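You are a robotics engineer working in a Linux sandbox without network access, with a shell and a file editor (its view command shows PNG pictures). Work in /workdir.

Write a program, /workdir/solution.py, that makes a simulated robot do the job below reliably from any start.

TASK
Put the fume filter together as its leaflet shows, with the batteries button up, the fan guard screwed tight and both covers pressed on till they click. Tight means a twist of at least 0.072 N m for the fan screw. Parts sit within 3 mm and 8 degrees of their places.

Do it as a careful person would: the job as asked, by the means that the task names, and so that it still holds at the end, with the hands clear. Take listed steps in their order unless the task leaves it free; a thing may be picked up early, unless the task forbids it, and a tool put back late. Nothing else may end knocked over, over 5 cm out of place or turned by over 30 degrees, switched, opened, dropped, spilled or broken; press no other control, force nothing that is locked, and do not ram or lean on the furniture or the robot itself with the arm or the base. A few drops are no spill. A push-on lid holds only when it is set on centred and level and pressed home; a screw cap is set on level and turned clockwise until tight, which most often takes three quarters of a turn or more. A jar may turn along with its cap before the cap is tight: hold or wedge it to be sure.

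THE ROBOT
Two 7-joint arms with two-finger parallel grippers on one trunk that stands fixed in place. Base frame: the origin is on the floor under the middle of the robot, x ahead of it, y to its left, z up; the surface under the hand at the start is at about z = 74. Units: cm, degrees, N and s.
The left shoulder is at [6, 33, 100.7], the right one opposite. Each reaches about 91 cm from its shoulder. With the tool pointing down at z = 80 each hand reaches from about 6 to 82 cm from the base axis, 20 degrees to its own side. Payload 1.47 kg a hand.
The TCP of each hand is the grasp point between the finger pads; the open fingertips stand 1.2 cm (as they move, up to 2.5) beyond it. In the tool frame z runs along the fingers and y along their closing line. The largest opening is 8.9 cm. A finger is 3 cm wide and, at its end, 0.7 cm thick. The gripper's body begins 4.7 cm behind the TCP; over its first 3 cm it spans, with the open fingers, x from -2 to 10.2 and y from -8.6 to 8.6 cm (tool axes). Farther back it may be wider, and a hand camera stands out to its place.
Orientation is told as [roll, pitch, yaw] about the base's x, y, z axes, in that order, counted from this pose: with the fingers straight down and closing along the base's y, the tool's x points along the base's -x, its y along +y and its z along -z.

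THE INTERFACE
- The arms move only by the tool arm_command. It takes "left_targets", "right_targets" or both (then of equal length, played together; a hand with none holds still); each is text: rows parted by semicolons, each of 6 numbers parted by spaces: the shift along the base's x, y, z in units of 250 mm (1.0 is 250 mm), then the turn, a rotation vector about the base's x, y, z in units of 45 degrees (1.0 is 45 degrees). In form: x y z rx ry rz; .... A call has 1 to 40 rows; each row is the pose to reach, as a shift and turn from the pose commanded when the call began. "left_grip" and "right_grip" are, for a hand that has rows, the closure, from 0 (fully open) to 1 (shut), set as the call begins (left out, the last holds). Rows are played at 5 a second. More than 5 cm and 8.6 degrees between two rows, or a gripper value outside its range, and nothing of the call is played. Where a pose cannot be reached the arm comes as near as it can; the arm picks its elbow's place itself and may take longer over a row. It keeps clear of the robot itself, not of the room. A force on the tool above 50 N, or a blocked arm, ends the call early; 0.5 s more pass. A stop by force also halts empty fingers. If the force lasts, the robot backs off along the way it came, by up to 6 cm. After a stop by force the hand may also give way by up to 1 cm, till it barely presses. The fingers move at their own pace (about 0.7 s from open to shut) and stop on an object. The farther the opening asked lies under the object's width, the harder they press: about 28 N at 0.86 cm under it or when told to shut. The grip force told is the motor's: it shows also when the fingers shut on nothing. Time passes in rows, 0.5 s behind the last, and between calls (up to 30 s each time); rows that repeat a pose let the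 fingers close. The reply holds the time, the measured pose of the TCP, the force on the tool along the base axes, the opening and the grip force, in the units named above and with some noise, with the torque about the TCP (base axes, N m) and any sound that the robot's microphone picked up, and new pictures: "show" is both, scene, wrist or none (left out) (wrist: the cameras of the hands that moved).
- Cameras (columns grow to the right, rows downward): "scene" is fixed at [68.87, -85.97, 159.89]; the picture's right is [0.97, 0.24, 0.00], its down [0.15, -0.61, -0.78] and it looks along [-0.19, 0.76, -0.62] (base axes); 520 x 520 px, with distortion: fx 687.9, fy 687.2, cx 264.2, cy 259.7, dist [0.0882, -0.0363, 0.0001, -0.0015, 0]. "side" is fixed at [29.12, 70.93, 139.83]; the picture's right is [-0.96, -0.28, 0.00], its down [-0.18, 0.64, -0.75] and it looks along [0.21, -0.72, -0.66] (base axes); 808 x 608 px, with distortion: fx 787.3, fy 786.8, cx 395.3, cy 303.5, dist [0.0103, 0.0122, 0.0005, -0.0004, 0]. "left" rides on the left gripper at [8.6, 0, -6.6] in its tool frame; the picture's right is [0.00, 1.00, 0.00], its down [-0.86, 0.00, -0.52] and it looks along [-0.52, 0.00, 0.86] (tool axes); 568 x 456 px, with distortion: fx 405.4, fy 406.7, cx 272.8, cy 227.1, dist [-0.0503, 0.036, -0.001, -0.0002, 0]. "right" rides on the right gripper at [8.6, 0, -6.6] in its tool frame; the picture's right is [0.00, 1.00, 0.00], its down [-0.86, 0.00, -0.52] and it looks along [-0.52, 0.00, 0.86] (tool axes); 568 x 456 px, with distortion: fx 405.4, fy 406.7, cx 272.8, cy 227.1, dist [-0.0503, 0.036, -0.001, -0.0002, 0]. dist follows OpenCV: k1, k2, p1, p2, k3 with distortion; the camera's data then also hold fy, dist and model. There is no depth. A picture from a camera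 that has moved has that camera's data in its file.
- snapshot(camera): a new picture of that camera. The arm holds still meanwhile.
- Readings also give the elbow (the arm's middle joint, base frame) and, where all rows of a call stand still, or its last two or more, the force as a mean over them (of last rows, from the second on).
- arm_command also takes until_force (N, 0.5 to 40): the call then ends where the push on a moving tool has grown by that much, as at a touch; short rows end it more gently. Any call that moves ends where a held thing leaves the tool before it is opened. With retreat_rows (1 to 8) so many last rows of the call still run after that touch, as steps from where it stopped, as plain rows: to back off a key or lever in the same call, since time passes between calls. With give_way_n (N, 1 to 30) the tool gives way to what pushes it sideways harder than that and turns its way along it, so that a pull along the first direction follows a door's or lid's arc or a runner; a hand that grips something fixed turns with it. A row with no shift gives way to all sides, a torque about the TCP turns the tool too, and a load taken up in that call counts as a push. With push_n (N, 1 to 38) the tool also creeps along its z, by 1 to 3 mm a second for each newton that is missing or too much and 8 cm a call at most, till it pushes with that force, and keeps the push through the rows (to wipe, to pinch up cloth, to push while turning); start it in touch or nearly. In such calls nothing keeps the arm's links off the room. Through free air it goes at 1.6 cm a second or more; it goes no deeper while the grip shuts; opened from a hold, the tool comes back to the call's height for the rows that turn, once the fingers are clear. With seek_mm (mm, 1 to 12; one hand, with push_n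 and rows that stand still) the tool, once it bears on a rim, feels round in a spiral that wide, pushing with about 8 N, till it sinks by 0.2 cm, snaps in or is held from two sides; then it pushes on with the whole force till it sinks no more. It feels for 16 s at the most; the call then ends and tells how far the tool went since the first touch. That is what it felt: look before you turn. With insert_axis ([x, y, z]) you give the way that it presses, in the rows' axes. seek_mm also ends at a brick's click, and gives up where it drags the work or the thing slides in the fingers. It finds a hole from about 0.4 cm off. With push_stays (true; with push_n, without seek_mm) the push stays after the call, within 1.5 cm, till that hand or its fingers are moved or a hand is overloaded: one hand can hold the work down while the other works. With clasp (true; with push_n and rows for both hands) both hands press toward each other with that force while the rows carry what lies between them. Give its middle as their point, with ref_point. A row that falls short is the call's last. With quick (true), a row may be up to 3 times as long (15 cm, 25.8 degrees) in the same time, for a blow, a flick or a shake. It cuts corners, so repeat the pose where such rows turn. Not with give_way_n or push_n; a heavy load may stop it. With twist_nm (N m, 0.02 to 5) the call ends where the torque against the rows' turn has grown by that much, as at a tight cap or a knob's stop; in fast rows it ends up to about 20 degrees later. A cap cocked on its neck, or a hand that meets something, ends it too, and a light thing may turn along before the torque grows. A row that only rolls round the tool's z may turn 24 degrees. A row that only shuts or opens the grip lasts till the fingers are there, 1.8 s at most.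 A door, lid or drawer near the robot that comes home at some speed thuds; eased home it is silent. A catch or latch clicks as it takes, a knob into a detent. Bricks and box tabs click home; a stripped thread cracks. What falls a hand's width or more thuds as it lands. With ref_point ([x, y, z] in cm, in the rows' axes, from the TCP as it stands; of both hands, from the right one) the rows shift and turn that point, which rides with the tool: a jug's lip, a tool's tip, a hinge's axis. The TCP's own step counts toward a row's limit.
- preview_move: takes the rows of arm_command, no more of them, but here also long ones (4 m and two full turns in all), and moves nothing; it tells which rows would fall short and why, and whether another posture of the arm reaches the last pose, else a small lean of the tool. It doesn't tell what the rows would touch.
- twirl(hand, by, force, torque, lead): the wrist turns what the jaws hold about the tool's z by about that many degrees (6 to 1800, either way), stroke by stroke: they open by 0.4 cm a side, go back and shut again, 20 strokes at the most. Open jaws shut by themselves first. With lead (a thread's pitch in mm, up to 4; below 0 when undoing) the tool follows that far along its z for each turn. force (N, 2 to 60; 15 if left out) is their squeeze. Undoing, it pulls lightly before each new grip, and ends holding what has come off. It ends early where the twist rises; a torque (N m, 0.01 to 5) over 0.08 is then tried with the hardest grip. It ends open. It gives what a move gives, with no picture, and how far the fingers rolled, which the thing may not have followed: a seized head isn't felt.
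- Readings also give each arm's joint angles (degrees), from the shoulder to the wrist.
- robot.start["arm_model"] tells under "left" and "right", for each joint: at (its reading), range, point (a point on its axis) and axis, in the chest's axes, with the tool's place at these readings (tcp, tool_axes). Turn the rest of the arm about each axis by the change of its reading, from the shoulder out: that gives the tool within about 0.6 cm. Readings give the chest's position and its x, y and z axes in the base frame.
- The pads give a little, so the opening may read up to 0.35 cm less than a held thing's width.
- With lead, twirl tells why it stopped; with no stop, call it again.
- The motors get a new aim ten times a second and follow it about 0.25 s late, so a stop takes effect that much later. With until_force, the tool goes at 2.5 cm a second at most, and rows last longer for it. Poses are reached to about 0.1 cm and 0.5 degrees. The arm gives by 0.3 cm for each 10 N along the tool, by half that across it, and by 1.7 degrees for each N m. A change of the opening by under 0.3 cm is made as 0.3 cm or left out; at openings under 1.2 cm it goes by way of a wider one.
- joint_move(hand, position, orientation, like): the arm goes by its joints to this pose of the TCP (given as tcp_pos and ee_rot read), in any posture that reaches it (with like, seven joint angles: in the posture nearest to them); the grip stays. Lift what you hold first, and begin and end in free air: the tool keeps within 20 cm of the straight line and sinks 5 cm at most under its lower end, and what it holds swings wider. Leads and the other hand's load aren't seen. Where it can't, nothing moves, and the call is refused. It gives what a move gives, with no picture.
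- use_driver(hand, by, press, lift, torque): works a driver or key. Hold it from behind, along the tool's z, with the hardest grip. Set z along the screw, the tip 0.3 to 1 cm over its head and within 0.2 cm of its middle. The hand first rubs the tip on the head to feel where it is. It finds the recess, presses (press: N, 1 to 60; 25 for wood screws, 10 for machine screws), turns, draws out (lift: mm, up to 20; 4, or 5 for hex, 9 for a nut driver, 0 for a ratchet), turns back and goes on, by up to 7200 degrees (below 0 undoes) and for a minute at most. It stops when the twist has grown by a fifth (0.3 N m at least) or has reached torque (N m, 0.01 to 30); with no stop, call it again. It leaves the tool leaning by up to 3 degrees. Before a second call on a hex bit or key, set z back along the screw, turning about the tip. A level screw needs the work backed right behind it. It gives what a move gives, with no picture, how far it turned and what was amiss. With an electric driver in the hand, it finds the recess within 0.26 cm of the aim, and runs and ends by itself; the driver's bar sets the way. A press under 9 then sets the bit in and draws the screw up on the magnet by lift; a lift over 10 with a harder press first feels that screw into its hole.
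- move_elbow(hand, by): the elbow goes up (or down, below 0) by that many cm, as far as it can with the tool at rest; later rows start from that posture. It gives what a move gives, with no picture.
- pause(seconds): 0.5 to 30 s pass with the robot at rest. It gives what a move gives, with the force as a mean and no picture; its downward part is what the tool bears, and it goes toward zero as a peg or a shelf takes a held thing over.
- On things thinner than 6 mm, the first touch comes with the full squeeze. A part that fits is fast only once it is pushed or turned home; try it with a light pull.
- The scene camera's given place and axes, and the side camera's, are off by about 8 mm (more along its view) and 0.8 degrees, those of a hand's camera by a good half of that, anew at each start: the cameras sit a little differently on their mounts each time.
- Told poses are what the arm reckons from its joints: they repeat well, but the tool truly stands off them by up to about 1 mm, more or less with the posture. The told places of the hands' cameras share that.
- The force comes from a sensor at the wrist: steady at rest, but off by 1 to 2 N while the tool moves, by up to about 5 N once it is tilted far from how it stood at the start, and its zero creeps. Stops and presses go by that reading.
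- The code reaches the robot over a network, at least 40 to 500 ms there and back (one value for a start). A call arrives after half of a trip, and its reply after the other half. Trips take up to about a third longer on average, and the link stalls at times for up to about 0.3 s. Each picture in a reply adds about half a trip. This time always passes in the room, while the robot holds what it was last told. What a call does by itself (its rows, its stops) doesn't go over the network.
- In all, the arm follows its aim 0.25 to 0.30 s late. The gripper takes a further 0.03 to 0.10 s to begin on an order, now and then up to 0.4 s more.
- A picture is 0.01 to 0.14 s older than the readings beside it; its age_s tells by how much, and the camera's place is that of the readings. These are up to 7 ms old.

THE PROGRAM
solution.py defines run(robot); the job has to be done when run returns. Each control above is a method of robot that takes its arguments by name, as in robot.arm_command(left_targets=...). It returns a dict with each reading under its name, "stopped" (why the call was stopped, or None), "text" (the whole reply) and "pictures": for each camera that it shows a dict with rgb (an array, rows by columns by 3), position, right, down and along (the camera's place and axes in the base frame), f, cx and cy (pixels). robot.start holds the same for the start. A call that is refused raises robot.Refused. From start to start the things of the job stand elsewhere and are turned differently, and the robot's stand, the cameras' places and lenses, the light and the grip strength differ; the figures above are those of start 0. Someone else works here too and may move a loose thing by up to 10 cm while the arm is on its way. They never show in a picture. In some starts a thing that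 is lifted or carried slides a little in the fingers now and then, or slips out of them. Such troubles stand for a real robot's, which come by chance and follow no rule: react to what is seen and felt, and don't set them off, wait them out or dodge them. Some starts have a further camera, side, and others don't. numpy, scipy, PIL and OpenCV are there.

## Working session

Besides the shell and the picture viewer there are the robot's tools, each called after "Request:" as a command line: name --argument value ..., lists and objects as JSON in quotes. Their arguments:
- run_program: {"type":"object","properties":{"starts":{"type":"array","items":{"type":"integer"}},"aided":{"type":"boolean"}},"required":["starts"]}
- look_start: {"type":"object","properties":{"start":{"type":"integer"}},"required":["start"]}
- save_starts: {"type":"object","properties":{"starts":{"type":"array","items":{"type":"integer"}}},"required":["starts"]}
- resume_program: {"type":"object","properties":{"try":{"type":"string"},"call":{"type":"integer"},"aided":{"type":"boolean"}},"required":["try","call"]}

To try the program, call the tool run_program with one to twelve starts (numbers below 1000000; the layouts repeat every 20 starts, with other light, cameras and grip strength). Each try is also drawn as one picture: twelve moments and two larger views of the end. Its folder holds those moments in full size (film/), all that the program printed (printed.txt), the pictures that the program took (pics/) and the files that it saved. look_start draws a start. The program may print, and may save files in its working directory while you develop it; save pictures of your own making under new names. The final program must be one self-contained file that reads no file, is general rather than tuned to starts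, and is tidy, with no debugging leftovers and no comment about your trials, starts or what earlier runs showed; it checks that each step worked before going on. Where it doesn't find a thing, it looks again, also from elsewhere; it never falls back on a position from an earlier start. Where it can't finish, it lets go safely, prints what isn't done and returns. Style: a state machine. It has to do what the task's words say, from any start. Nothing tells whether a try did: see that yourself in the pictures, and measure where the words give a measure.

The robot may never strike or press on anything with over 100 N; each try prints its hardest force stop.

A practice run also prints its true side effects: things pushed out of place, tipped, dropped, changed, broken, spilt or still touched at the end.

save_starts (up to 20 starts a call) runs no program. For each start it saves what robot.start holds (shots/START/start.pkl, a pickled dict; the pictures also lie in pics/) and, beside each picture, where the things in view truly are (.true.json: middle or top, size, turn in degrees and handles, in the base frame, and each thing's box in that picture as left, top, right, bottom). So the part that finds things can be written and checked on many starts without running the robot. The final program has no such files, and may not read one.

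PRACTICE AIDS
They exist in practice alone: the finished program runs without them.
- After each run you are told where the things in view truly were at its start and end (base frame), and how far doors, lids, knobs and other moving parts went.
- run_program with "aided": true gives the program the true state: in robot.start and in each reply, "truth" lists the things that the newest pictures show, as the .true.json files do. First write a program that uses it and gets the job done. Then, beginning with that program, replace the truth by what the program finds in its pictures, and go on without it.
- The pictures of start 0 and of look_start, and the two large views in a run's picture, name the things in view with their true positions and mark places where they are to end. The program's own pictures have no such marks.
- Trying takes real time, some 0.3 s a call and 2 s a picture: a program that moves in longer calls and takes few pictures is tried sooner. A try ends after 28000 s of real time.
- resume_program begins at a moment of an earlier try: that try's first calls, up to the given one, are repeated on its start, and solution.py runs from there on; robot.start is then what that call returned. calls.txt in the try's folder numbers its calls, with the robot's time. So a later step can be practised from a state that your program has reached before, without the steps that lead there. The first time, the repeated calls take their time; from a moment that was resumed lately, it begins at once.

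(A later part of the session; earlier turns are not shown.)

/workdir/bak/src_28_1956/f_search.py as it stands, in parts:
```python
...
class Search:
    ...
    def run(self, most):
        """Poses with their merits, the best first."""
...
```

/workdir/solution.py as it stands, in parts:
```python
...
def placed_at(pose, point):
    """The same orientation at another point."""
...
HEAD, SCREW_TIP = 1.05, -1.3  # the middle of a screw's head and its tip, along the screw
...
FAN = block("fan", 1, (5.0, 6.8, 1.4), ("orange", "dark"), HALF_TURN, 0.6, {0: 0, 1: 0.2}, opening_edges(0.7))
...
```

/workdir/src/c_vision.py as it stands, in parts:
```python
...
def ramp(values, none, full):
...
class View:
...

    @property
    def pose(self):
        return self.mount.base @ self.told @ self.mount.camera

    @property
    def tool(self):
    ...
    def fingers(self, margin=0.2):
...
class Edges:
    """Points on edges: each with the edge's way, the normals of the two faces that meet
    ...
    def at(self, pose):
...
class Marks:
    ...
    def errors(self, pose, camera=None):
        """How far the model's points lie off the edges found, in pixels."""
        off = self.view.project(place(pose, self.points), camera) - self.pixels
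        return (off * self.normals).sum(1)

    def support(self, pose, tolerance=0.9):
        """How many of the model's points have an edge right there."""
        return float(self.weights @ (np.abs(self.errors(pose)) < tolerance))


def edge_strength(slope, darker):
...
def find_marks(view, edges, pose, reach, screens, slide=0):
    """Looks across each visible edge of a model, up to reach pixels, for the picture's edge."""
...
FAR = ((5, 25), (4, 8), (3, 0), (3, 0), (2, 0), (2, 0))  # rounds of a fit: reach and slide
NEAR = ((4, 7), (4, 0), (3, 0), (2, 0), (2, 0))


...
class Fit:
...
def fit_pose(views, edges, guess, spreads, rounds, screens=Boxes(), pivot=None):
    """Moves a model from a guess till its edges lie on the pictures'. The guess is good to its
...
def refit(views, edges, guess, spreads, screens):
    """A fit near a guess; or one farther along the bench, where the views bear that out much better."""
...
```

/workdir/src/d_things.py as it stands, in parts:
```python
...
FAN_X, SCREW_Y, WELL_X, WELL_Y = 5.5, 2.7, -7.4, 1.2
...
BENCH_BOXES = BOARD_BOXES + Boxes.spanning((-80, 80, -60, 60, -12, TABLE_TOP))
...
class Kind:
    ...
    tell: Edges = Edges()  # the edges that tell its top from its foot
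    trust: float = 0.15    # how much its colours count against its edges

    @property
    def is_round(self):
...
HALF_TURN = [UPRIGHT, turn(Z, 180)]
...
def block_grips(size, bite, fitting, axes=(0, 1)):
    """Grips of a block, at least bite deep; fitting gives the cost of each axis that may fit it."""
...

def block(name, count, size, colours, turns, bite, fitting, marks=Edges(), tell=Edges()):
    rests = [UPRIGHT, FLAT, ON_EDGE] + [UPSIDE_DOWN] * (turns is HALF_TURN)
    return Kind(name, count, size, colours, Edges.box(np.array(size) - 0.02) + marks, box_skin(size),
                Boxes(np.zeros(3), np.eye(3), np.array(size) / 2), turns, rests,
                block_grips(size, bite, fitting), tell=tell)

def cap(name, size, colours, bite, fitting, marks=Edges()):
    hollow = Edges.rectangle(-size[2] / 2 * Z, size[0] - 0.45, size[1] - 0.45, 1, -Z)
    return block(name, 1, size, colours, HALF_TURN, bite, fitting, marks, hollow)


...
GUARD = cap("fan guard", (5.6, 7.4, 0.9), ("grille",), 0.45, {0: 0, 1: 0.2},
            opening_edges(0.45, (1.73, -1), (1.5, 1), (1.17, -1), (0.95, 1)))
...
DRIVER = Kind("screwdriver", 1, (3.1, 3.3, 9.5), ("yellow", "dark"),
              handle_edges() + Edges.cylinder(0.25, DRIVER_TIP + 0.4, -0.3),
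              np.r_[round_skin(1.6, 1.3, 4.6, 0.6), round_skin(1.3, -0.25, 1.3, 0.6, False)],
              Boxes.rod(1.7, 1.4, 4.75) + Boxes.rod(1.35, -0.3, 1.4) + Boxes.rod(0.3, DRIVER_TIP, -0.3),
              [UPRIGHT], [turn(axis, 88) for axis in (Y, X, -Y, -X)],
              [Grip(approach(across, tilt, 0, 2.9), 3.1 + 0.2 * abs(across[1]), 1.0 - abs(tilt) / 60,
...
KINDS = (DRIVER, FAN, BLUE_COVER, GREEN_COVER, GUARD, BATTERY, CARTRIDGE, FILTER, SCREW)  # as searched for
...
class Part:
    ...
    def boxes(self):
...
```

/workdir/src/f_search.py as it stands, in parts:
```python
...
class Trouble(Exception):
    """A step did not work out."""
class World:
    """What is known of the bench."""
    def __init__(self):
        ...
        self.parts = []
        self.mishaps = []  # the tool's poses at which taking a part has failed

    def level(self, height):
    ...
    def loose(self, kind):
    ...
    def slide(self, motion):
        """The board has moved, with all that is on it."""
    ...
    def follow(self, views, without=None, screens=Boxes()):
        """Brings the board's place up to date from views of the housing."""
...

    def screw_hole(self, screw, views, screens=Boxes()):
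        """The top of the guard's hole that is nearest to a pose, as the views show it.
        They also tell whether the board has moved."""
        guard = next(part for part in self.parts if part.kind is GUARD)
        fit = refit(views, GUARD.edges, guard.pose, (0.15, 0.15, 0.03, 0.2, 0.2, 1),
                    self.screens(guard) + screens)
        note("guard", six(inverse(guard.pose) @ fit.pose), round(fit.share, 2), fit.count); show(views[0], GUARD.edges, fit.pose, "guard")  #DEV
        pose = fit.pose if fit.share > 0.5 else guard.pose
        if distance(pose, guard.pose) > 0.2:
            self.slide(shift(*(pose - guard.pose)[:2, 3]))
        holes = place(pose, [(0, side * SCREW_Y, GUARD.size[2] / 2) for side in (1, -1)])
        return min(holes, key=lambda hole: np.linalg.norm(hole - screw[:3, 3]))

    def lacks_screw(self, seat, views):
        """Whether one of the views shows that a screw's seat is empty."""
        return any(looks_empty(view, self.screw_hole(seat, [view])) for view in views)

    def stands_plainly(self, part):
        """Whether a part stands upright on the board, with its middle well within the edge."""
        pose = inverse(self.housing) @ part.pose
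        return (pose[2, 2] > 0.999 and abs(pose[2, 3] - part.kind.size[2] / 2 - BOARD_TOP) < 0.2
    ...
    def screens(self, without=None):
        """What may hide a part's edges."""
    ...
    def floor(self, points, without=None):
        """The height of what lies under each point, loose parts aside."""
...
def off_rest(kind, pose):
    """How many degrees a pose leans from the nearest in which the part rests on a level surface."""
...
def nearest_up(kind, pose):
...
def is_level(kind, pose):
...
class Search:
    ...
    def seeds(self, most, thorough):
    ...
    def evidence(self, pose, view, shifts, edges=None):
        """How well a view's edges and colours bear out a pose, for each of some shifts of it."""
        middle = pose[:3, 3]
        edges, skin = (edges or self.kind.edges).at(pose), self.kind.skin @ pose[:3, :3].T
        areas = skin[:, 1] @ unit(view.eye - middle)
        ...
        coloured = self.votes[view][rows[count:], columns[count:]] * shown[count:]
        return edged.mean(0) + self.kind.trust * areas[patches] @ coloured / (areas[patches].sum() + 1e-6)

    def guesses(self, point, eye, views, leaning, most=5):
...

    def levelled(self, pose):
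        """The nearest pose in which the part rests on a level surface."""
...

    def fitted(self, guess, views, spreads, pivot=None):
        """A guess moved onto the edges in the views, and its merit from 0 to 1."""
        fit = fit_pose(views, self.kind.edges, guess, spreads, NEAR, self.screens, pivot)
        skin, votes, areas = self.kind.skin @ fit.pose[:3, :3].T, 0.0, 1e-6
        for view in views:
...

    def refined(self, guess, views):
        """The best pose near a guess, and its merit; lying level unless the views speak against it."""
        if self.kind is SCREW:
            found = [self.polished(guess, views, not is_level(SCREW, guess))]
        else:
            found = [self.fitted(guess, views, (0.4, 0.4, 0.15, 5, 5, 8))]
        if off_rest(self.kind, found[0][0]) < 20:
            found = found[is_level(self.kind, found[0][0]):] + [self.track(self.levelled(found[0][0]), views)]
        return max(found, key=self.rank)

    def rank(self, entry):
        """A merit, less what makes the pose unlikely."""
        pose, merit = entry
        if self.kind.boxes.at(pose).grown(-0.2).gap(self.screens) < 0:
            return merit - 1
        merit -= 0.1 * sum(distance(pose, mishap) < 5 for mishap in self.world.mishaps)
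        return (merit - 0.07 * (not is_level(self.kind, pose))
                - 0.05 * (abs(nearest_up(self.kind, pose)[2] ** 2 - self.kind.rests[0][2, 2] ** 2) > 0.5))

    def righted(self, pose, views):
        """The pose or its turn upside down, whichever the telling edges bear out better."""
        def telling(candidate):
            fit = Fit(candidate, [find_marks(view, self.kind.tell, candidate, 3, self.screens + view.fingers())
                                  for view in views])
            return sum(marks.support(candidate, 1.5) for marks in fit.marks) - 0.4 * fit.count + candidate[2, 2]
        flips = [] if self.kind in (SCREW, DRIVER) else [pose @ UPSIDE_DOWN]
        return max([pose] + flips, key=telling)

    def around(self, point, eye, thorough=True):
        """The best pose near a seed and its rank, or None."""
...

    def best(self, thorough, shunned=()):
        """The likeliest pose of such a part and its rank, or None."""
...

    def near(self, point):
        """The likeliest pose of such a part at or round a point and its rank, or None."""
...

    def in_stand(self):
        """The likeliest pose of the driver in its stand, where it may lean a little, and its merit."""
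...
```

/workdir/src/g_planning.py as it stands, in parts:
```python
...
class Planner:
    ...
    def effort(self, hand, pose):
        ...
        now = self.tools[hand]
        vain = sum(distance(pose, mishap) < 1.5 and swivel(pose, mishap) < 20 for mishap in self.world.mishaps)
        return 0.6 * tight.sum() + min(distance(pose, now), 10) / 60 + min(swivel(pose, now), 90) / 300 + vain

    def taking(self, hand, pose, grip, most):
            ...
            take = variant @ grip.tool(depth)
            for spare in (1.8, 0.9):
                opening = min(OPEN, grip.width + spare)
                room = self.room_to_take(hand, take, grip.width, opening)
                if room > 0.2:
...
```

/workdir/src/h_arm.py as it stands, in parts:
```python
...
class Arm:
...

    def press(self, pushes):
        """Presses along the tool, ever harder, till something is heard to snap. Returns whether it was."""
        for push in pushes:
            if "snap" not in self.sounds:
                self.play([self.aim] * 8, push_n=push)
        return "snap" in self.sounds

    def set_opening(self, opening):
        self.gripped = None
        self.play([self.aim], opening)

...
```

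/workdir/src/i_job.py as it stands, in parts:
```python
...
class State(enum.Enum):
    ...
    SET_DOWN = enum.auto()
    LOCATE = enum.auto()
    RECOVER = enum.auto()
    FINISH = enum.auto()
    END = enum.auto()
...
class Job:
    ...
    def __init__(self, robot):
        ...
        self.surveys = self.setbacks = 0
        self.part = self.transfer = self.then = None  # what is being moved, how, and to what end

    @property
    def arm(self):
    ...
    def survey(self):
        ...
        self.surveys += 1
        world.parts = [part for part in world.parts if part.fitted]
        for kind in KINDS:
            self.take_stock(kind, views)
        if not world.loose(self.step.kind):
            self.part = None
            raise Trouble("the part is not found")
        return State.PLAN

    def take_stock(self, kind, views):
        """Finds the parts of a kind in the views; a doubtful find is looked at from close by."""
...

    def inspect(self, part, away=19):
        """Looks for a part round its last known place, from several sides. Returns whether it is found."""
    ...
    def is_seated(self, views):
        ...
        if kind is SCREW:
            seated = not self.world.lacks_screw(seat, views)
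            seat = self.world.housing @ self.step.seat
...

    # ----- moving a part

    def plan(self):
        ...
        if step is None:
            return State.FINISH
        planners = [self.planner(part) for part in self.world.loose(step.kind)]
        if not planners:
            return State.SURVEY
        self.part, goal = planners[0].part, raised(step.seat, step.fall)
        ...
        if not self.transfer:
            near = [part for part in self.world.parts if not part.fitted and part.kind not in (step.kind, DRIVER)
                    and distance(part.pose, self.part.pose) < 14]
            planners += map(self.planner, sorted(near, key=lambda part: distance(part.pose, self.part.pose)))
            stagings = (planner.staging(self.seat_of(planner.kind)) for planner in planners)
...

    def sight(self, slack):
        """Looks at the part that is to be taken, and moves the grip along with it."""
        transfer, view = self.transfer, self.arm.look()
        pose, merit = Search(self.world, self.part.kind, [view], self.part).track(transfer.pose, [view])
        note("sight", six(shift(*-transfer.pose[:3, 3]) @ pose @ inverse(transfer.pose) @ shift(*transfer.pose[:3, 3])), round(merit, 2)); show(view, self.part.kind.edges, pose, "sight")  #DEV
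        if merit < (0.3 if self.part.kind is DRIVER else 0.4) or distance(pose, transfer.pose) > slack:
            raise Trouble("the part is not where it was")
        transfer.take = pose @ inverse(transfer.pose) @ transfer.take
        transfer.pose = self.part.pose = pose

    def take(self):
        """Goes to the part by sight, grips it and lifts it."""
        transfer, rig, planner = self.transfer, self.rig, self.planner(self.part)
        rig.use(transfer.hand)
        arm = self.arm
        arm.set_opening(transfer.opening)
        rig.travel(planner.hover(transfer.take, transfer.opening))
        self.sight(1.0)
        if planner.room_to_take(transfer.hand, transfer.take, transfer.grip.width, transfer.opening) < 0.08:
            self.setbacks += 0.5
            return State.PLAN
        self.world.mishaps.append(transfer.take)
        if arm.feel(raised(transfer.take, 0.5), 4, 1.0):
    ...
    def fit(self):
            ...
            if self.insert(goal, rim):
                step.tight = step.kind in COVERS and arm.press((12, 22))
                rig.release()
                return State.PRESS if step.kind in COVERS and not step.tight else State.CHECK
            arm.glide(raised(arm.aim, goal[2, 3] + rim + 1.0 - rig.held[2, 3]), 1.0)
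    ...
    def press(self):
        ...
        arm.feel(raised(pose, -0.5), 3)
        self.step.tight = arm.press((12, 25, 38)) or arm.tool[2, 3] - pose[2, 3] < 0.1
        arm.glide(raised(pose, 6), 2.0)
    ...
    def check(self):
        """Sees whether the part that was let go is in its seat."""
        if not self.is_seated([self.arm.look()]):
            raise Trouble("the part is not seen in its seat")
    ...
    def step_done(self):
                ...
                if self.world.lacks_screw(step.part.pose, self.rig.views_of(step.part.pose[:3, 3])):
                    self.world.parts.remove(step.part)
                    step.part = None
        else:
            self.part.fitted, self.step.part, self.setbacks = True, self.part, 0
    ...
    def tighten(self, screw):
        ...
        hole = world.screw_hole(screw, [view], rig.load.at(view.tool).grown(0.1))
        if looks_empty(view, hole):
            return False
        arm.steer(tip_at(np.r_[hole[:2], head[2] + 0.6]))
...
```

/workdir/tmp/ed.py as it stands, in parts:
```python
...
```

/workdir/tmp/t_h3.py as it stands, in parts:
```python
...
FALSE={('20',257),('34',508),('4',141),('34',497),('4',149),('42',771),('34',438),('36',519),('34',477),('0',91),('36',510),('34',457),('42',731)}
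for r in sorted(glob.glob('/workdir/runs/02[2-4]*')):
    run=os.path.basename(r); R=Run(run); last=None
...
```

```bash
cd /workdir; python3 - <<'E'
import sys; sys.path.insert(0,'tmp')
from ed import *
f='f_search.py'
sub(f,'''        """How well a view's edges and colours bear out a pose, for each of some shifts of it."""
        middle = pose[:3, 3]
''','''        """How well a view bears out a pose, for each of some shifts of it:
        by the given edges alone, else by all of the part's edges and colours."""
        middle, trust = pose[:3, 3], 0.0 if edges else self.kind.trust
''')
sub(f,'''        return edged.mean(0) + self.kind.trust * areas[patches] @ coloured / (areas[patches].sum() + 1e-6)
''','''        return edged.sum(0) / max(count, 1) + trust * areas[patches] @ coloured / (areas[patches].sum() + 1e-6)
''')
sub(f,'''    def levelled(self, pose):''','''    def marked(self, edges, pose, views):
        """Some edges at a pose, with what the views show near them."""
        return Fit(pose, [find_marks(view, edges, pose, 3, self.screens + view.fingers()) for view in views])

    def proof(self, pose, views):
        """From 0 to 1, how plainly the views show both the head and the shank of a screw."""
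        head, shank = (np.mean([self.evidence(pose, view, np.zeros((1, 3)), edges) for view in views])
                       for edges in (HEAD_EDGES, SHANK_EDGES))
        fit = self.marked(SCREW.edges, pose, views)
        return (min(head / 0.21, shank / 0.35, 1) + min(fit.support(1.2) / max(0.6 * fit.count, 1), 1)) / 2

    def levelled(self, pose):''')
sub(f,'''            fit = Fit(candidate, [find_marks(view, self.kind.tell, candidate, 3, self.screens + view.fingers())
                                  for view in views])
            return sum(marks.support(candidate, 1.5) for marks in fit.marks) - 0.4 * fit.count + candidate[2, 2]
''','''            fit = self.marked(self.kind.tell, candidate, views)
            return fit.support(1.5) - 0.4 * fit.count + candidate[2, 2]
''')
f='c_vision.py'
sub(f,'''    def support(self, pose, tolerance=0.9):
        """How many of the model's points have an edge right there."""
        return float(self.weights @ (np.abs(self.errors(pose)) < tolerance))

''','')
sub(f,'''        return (off * self.normals).sum(1)

''','''        return (off * self.normals).sum(1)

''')
sub(f,'''    @property
    def share(self):
        """The share of the model's visible edges that the pictures bear out."""
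        return sum(marks.support(self.pose) for marks in self.marks) / max(self.count, 12)
''','''    def support(self, tolerance):
        """How many of the model's points have an edge within so many pixels."""
        return sum(marks.weights @ (np.abs(marks.errors(self.pose)) < tolerance) for marks in self.marks)

    @property
    def share(self):
        """The share of the model's visible edges that the pictures bear out."""
        return self.support(0.9) / max(self.count, 12)
''')
E
grep -n "support" src/*.py; sed -n '/^class Marks/,/^def edge_strength/p' src/c_vision.py | tail -8
cat > tmp/t_h4.py <<'E'
from rp import *
import glob,time
from multiprocessing import Pool
SC={}
def one(run):
    R=Run(run); a,b=R.spans('SURVEY')[0]; job=R.job(b); W=job.world; W.mishaps=[]
    ns=R.looks(a,b)[:12]; views=[R.view(n,job) for n in ns]
    W.parts=[p for p in W.parts if p.kind is not SCREW]
    T=[np.array(t['centre']) for t in truth(int(run.split('start')[1])) if t['kind']=='screw']
    S=Search(W,SCREW,views); out=[]
    for pt,eye in S.seeds(6,False):
        e=S.around(pt,eye,False)
        if e: out.append(f"{'T' if min(np.linalg.norm(e[0][:3,3]-t) for t in T)<1 else 'f'} {e[1]:.2f}/{S.proof(e[0],S.best_views(pt)):.2f}/{len(S.best_views(pt))}")
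    return run[9:]+' '+' | '.join(out)
with Pool(2,maxtasksperchild=1) as p:
    for l in p.imap(one,[os.path.basename(r) for r in sorted(glob.glob('/workdir/runs/02[2-4]*'))]): print(l)
E
cd tmp; OMP_NUM_THREADS=1 timeout 570 python3 t_h4.py
```

```text
src/c_vision.py:326:    def support(self, tolerance):
src/c_vision.py:333:        return self.support(0.9) / max(self.count, 12)
src/f_search.py:301:        return (min(head / 0.21, shank / 0.35, 1) + min(fit.support(1.2) / max(0.6 * fit.count, 1), 1)) / 2
src/f_search.py:352:            return fit.support(1.5) - 0.4 * fit.count + candidate[2, 2]

    def errors(self, pose, camera=None):
        """How far the model's points lie off the edges found, in pixels."""
        off = self.view.project(place(pose, self.points), camera) - self.pixels
        return (off * self.normals).sum(1)


def edge_strength(slope, darker):
0 T 0.81/1.00/4 | T 0.59/0.88/2 | f 0.48/0.54/3 | T 0.81/1.00/4 | f 0.48/0.54/3 | T 0.60/0.86/2
13 T 0.74/0.98/3 | T 0.80/0.78/3 | f 0.47/0.58/3 | f 0.47/0.79/3 | f 0.45/0.68/3 | f -0.29/0.77/2
4 T 0.79/1.00/4 | T 0.69/0.95/4 | f 0.30/0.83/2 | T 0.74/0.85/3 | f 0.49/0.65/3 | f 0.15/0.84/2
9 T 0.81/1.00/4 | T 0.66/1.00/2 | T 0.53/0.81/4 | f 0.47/0.63/3 | f 0.47/0.61/3
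20 T 0.74/0.98/4 | T 0.56/0.91/2 | T 0.74/0.97/4 | f -0.73/0.63/2 | f 0.51/0.85/3 | f 0.43/0.73/2
24 T 0.81/1.00/4 | T 0.63/0.87/3 | T 0.82/1.00/4 | f 0.53/0.81/3 | f 0.58/0.87/2 | f 0.43/0.75/2
33 T 0.85/0.93/3 | T 0.76/1.00/3 | f 0.72/0.62/2 | f 0.78/0.62/2 | f 0.47/0.60/2 | f 0.36/0.80/2
21 T 0.77/0.88/4 | T 0.72/1.00/4 | f 0.45/0.60/2 | T 0.76/1.00/4 | f -0.30/0.86/2 | f 0.45/0.89/4
25 T 0.82/1.00/4 | T 0.78/0.96/2 | f -0.57/0.62/2 | f 0.41/0.65/2 | T 0.73/1.00/4 | f 0.40/0.97/2
34 T 0.68/0.88/4 | T 0.78/0.96/4 | T 0.67/0.88/4 | T 0.78/0.97/4 | f 0.11/0.77/2 | f 0.63/0.89/2
36 T 0.93/0.91/4 | T 0.76/0.94/3 | T 0.93/0.87/4 | f 0.48/0.77/2 | f 0.44/0.57/2 | f 0.19/0.55/1
42 T 0.77/0.97/4 | T 0.67/0.84/3 | f 0.64/0.93/2 | f 0.59/0.59/2 | f 0.41/0.74/3 | T 0.67/0.84/3
53 T 0.73/1.00/3 | T 0.78/0.91/3 | f 0.70/0.61/2 | f 0.48/0.62/2 | f 0.79/0.71/2 | f 0.50/0.70/2
```

```bash
cd /workdir; python3 - <<'E'
import sys; sys.path.insert(0,'tmp')
from ed import *
f='c_vision.py'
sub(f,'''NEAR = ((4, 7), (4, 0), (3, 0), (2, 0), (2, 0))
''','''WIDE = ((10, 12), (8, 0), (6, 0), (5, 0), (4, 0), (3, 0))
NEAR = ((4, 7), (4, 0), (3, 0), (2, 0), (2, 0))
''')
f='d_things.py'
sub(f,'''    trust: float = 0.15    # how much its colours count against its edges
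''','''    trust: float = 0.15    # how much its colours count against its edges
    bulk: Boxes = None     # of a hollow part, what nothing can reach into
''')
sub(f,'''    return block(name, 1, size, colours, HALF_TURN, bite, fitting, marks, hollow)
''','''    top = Boxes((size[2] / 2 - 0.22) * Z, np.eye(3), (size[0] / 2, size[1] / 2, 0.22))
    return replace(block(name, 1, size, colours, HALF_TURN, bite, fitting, marks), tell=hollow, bulk=top)
''')
sub(f,'''def block(name, count, size, colours, turns, bite, fitting, marks=Edges(), tell=Edges()):''','''def block(name, count, size, colours, turns, bite, fitting, marks=Edges()):''')
sub(f,'''turns, rests,
                block_grips(size, bite, fitting), tell=tell)''','''turns, rests, block_grips(size, bite, fitting))''')
f='f_search.py'
sub(f,'''        self.mishaps = []  # the tool's poses at which taking a part has failed
''','''        self.mishaps = []  # the transfers in which taking a part has failed
''')
sub(f,'''    def fitted(self, guess, views, spreads, pivot=None):
        """A guess moved onto the edges in the views, and its merit from 0 to 1."""
        fit = fit_pose(views, self.kind.edges, guess, spreads, NEAR, self.screens, pivot)
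''','''    def fitted(self, guess, views, spreads, pivot=None, rounds=NEAR):
        """A guess moved onto the edges in the views, and its merit from 0 to 1."""
        fit = fit_pose(views, self.kind.edges, guess, spreads, rounds, self.screens, pivot)
''')
between(f,'    def refined(self, guess, views):','    def righted(','''    def refined(self, guess, views):
        """The best pose near a guess, and its merit; lying level unless the views speak against it."""
        if self.kind is SCREW:
            pose, merit = self.polished(guess, views, not is_level(SCREW, guess))
        else:
            pose, merit = self.fitted(guess, views, (0.4, 0.4, 0.15, 5, 5, 8))
        level = self.levelled(pose)
        found = [] if is_level(self.kind, pose) and distance(level, pose) < 0.35 else [(pose, merit)]
        if off_rest(self.kind, pose) < 20:
            found.append(self.track(level, views))
        if self.kind is SCREW:
            found = [(pose, merit * ramp(self.proof(pose, views), 0.65, 0.95)) for pose, merit in found]
        return max(found, key=self.rank)

    def rank(self, entry):
        """A merit, less what makes the pose unlikely."""
        kind, (pose, merit) = self.kind, entry
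        sunk = (kind.bulk or kind.boxes).at(pose).grown(-0.2).gap(self.screens) < 0
        if sunk or kind.boxes.at(pose).gap(self.screens + BENCH_BOXES.at(self.world.housing)) > 0.5:
            return merit - 1
        vain = sum(distance(pose, mishap.pose) < 1 for mishap in self.world.mishaps)
        return (merit - 0.07 * (vain + (not is_level(kind, pose)))
                - 0.05 * (abs(nearest_up(kind, pose)[2] ** 2 - kind.rests[0][2, 2] ** 2) > 0.5))

''')
between(f,'    def around(self, point','    def best(','''    def around(self, point, eye, thorough=True, hints=()):
        """The best pose near a seed and its rank, or None. Hints are poses that the part may be near."""
        views = self.best_views(point)
        if not views:
            return None
        found = [self.refined(self.fitted(hint, views, (1, 1, 1, 15, 15, 15), rounds=WIDE)[0], views)
                 for hint in hints if self.kind is not SCREW]
        found += [self.refined(guess, views) for guess in self.guesses(point, eye, views[:3], False)]
        if max(map(self.rank, found), default=0.0) < 0.72 and (thorough or len(self.levels(point, eye)) != 1):
            found += [self.refined(guess, views) for guess in self.guesses(point, eye, views[:3], True)]
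        best = max(found, key=self.rank, default=None)
        return best and (best[0], self.rank(best) - 0.2 * (len(views) == 1))

''')
between(f,'    def near(self, point):','    def in_stand(','''    def near(self, point, hints):
        """The likeliest pose of such a part at or round a point and its rank, or None."""
        found = self.around(point, self.views[0].eye, True, hints)
        return found if found and found[1] > 0.6 else likeliest((found, self.best(True)))

    def misses(self, pose):
        """Whether the views show a pose's place, but no such part there."""
        views = self.best_views(pose[:3, 3])
        return bool(views) and self.track(pose, views)[1] < 0.25

''')
f='g_planning.py'
sub(f,'''        vain = sum(distance(pose, mishap) < 1.5 and swivel(pose, mishap) < 20 for mishap in self.world.mishaps)
''','''        vain = sum(distance(pose, tried.take) < 1.5 and swivel(pose, tried.take) < 20 for tried in self.world.mishaps)
''')
sub(f,'''            for spare in (1.8, 0.9):
                opening = min(OPEN, grip.width + spare)
''','''            span = 2 * np.abs(place(inverse(take) @ variant, self.kind.hull)[:, 1]).max()
            for spare in (1.8, 0.9):
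                opening = min(OPEN, max(grip.width, span) + spare)
''')
f='h_arm.py'
between(f,'    def press(self, pushes):','    def set_opening','''    def press(self, pushes):
        """Presses along the tool, feeling round and ever harder, till something is heard to snap.
        Returns whether it was."""
        for push in pushes:
            if "snap" not in self.sounds:
                self.play([self.aim], push_n=push, seek_mm=2.5)
                note("pressed", self.reading["text"].split("chest axes")[1][70:])  #DEV
        return "snap" in self.sounds

''')
f='i_job.py'
sub(f,'''        self.part = self.transfer = self.then = None  # what is being moved, how, and to what end
''','''        self.part = self.transfer = self.then = None  # what is being moved, how, and to what end
        self.located = None                           # a part that was lost and has just been found again
''')
sub(f,'''        world.parts = [part for part in world.parts if part.fitted]
        for kind in KINDS:
            self.take_stock(kind, views)
        if not world.loose(self.step.kind):
            self.part = None
            raise Trouble("the part is not found")
''','''        world.parts = [part for part in world.parts if part.fitted
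                       or not (part is self.part or Search(world, part.kind, views, part).misses(part.pose))]
        self.part = None
        for kind in KINDS:
            self.take_stock(kind, views)
        if not world.loose(self.step.kind):
            world.mishaps.clear()
            raise Trouble("the part is not found")
''')
between(f,'    def inspect(self','    # ----- moving a part','''    def inspect(self, part, point=None, away=19):
        """Looks for a part from several sides, round a point or its last known place.
        Returns whether it is found."""
        point = part.pose[:3, 3] if point is None else point
        seats = [self.world.housing @ step.seat for step in self.steps if step.kind is part.kind and not step.part]
        for _ in range(3):
            views = self.rig.views_of(point, away)
            search = Search(self.world, part.kind, views, part)
            hints = [pose for pose in [part.pose] + seats if np.linalg.norm(pose[:3, 3] - point) < 5]
            found = views and search.near(point, hints)
            note("inspect", part.kind.name, found and (six(inverse(self.world.housing) @ found[0]), round(found[1], 2)))  #DEV
            if not found or found[1] < (0.4 if away < 25 else 0.2):
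                return False
            part.pose = search.righted(found[0], views)
            for view in views: show(view, part.kind.edges, part.pose, "inspect")  #DEV
            if away < 25 and np.linalg.norm(part.pose[:3, 3] - point) < 1.5 + max(part.kind.size) / 2:
                return True
            point, away = part.pose[:3, 3], 19
        return False

    def locate(self):
        """Finds the part in hand again: in its seat, near its last place, or by a new survey."""
        world, part, step = self.world, self.part, self.step
        seat = world.housing @ step.seat
        if part.kind is step.kind and distance(part.pose, seat) < 8:
            views = self.rig.views_of(place(seat, part.kind.size[2] / 2 * Z))
            if part.kind is SCREW and self.guard_is_off(views):
                return State.SURVEY
            if self.is_seated(step, part, views):
                return State.PRESS if part.kind in COVERS and not step.tight else self.step_done()
        point = np.r_[part.pose[:2, 3], world.floor(part.pose[None, :3, 3], part) + 1]
        if self.inspect(part, point) or self.inspect(part, point, 32):
            self.located = part
            return State.PLAN
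        return State.SURVEY

    def is_seated(self, step, part, views):
        """Whether the views show a part in a step's seat; if so, its pose is set to that."""
        if not views:
            return False
        kind, seat = part.kind, self.world.housing @ step.seat
        search = Search(self.world, kind, views, part)
        if kind is SCREW:
            seated = not self.world.lacks_screw(seat, views)
            seat = self.world.housing @ step.seat
        elif kind is DRIVER:
            seat, merit = search.in_stand()
            seated = merit > 0.3
            note("seated?", six(inverse(self.world.housing) @ seat), round(merit, 2))  #DEV
        else:
            pose, merit = search.fitted(seat, views, (0.1, 0.1, 0.3, 1.5, 1.5, 1.5))
            off, turned = (0.3, 5) if kind not in COVERS else (0.5, 5) if step.tight else (0.2, 2.5)
            seated = merit > 0.4 and distance(pose, seat) < off and swivel(pose, seat) < turned
            note("seated?", six(inverse(seat) @ pose), round(merit, 2)); show(views[0], kind.edges, pose, "seat")  #DEV
        if seated:
            part.pose = seat
        return seated

    def guard_is_off(self, views):
        """Whether the views show that the guard has left its seat. If so, it is lost with its screws."""
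        stack = [step for step in self.steps if step.kind in (GUARD, SCREW) and step.part]
        self.world.follow(views)
        if not views or self.is_seated(stack[0], stack[0].part, views):
            return False
        for step in stack:
            self.take_back(step)
        return True

    def take_back(self, step):
        self.world.parts.remove(step.part)
        step.part, step.tight = None, False

''')
sub(f,'''            near = [part for part in self.world.parts if not part.fitted and part.kind not in (step.kind, DRIVER)
                    and distance(part.pose, self.part.pose) < 14]
''','''            near = [part for part in self.world.parts if not part.fitted and part.kind not in (step.kind, DRIVER)
                    and part.boxes.gap(self.part.boxes, 5) < 4]
''')
between(f,'    def sight(self, slack):','        if planner.room_to_take(','''    def sight(self, slack):
        """Looks at the part that is to be taken, and moves the grip along with it. Returns whether it is seen."""
        transfer, view = self.transfer, self.arm.look()
        pose, merit = Search(self.world, self.part.kind, [view], self.part).track(transfer.pose, [view])
        note("sight", six(shift(*-transfer.pose[:3, 3]) @ pose @ inverse(transfer.pose) @ shift(*transfer.pose[:3, 3])), round(merit, 2)); show(view, self.part.kind.edges, pose, "sight")  #DEV
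        seen = merit > (0.3 if self.part.kind is DRIVER else 0.4) and distance(pose, transfer.pose) < slack
        if seen:
            transfer.take = pose @ inverse(transfer.pose) @ transfer.take
            transfer.pose = self.part.pose = pose
        return seen

    def take(self):
        """Goes to the part by sight, grips it and lifts it."""
        transfer, rig, planner = self.transfer, self.rig, self.planner(self.part)
        rig.use(transfer.hand)
        arm = self.arm
        arm.set_opening(transfer.opening)
        rig.travel(planner.hover(transfer.take, transfer.opening))
        located, self.located = self.located, None
        if not self.sight(1.0) and self.part is not located:  # something may hide it from here
            raise Trouble("the part is not where it was")
''')
sub(f,'self.world.mishaps.append(transfer.take)','self.world.mishaps.append(transfer)')
sub(f,'''                step.tight = step.kind in COVERS and arm.press((12, 22))
                rig.release()
''','''                if step.kind is SCREW:  # the shorter its fall, the less it bounces
                    rig.lower(raised(goal, -0.6), 1.5, beyond=0.0)
                step.tight = step.kind in COVERS and arm.press((14, 24))
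                rig.release()
''')
sub(f,'arm.press((12, 25, 38))','arm.press((25, 38))')
sub(f,'if not self.is_seated([self.arm.look()]):','if not self.is_seated(self.step, self.part, [self.arm.look()]):')
sub(f,'''                    self.world.parts.remove(step.part)
                    step.part = None
''','''                    self.take_back(step)
''')
f='f_search.py'
between(f,'    def screw_hole(self','    def stands_plainly','''    def screw_hole(self, screw, views, screens=Boxes()):
        """The top of the guard's hole that is nearest to a pose, as the views show it; None where
        they do not show the guard. They also tell whether the board has moved."""
        guard = next(part for part in self.parts if part.kind is GUARD)
        fit = refit(views, GUARD.edges, guard.pose, (0.15, 0.15, 0.03, 0.2, 0.2, 1),
                    self.screens(guard) + screens)
        note("guard", six(inverse(guard.pose) @ fit.pose), round(fit.share, 2), fit.count); show(views[0], GUARD.edges, fit.pose, "guard")  #DEV
        if fit.share < 0.45:
            return None
        if distance(fit.pose, guard.pose) > 0.2:
            self.slide(shift(*(fit.pose - guard.pose)[:2, 3]))
        holes = place(fit.pose, [(0, side * SCREW_Y, GUARD.size[2] / 2) for side in (1, -1)])
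        return min(holes, key=lambda hole: np.linalg.norm(hole - screw[:3, 3]))

    def has_screw(self, seat, views):
        """Whether the views show a screw's seat, and none of them shows it empty."""
        shown = [(view, hole) for view in views if (hole := self.screw_hole(seat, [view])) is not None]
        return bool(shown) and not any(looks_empty(view, hole) for view, hole in shown)

''')
f='i_job.py'
sub(f,'seated = not self.world.lacks_screw(seat, views)','seated = self.world.has_screw(seat, views)')
E
grep -n "lacks_screw\|screw_hole" src/*.py; grep -h -B3 "^guard.* 0\.[4-8][0-9]* [0-9]*$" runs/02[2-4]*/log.txt | grep -v "^  #" | cut -c1-120
```

```text
src/f_search.py:36:    def screw_hole(self, screw, views, screens=Boxes()):
src/f_search.py:52:        shown = [(view, hole) for view in views if (hole := self.screw_hole(seat, [view])) is not None]
src/i_job.py:333:            goal = placed_at(goal, world.screw_hole(goal, [view], load) + (step.fall - step.entry - SCREW_TIP) * Z)
src/i_job.py:409:                if self.world.lacks_screw(step.part.pose, self.rig.views_of(step.part.pose[:3, 3])):
src/i_job.py:438:        hole = world.screw_hole(screw, [view], rig.load.at(view.tool).grown(0.1))
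hold screw [ 0.01 -0.03  0.11  2.56  3.49 -1.56] 0.56 0.75 32
housing [-0.05  0.1  -0.    0.   -0.   -0.3 ]
guard [-0.05 -0.05  0.    0.25  0.08  0.88] 0.71 122
--
hold screw [-0.08 -0.01 -0.01  4.09 -9.55 -1.81] 0.67 0.85 32
housing [ 0.03  0.    0.   -0.    0.    0.15]
guard [-0.03 -0.03  0.03 -0.01  0.08 -0.79] 0.75 124
--
hold screwdriver [ 0.03 -0.01  0.   -0.08  0.09 -0.04] 0.52 0.49 198
housing [-0.1   0.33 -0.   -0.    0.    0.36] 0.49 66
guard [-0.21  0.45  0.05  0.07  0.16  0.89] 0.58 336
--
hold screwdriver [ 0.08 -0.01  0.03  0.08 -0.06 -0.02] 0.63 0.64 236
housing [ 0.    0.2  -0.   -0.    0.    0.02] 0.31 43
guard [ 0.29  0.39  0.03 -0.01 -0.04  0.96] 0.49 331
--
hole 1.32
guard [ 0.11  0.03 -0.01  0.04  0.2   0.63] 0.95 332
hole 1.62
guard [ 0.06  0.02 -0.03  0.01 -0.12  0.6 ] 0.88 321
--
hold screw [-0.01  0.   -0.01 -0.02  0.    0.01] 0.49 0.49 100
housing [ 0.15  0.19 -0.    0.    0.    0.09] 0.97 122
guard [-0.11  0.03  0.02 -0.04  0.01 -0.15] 0.87 111
```

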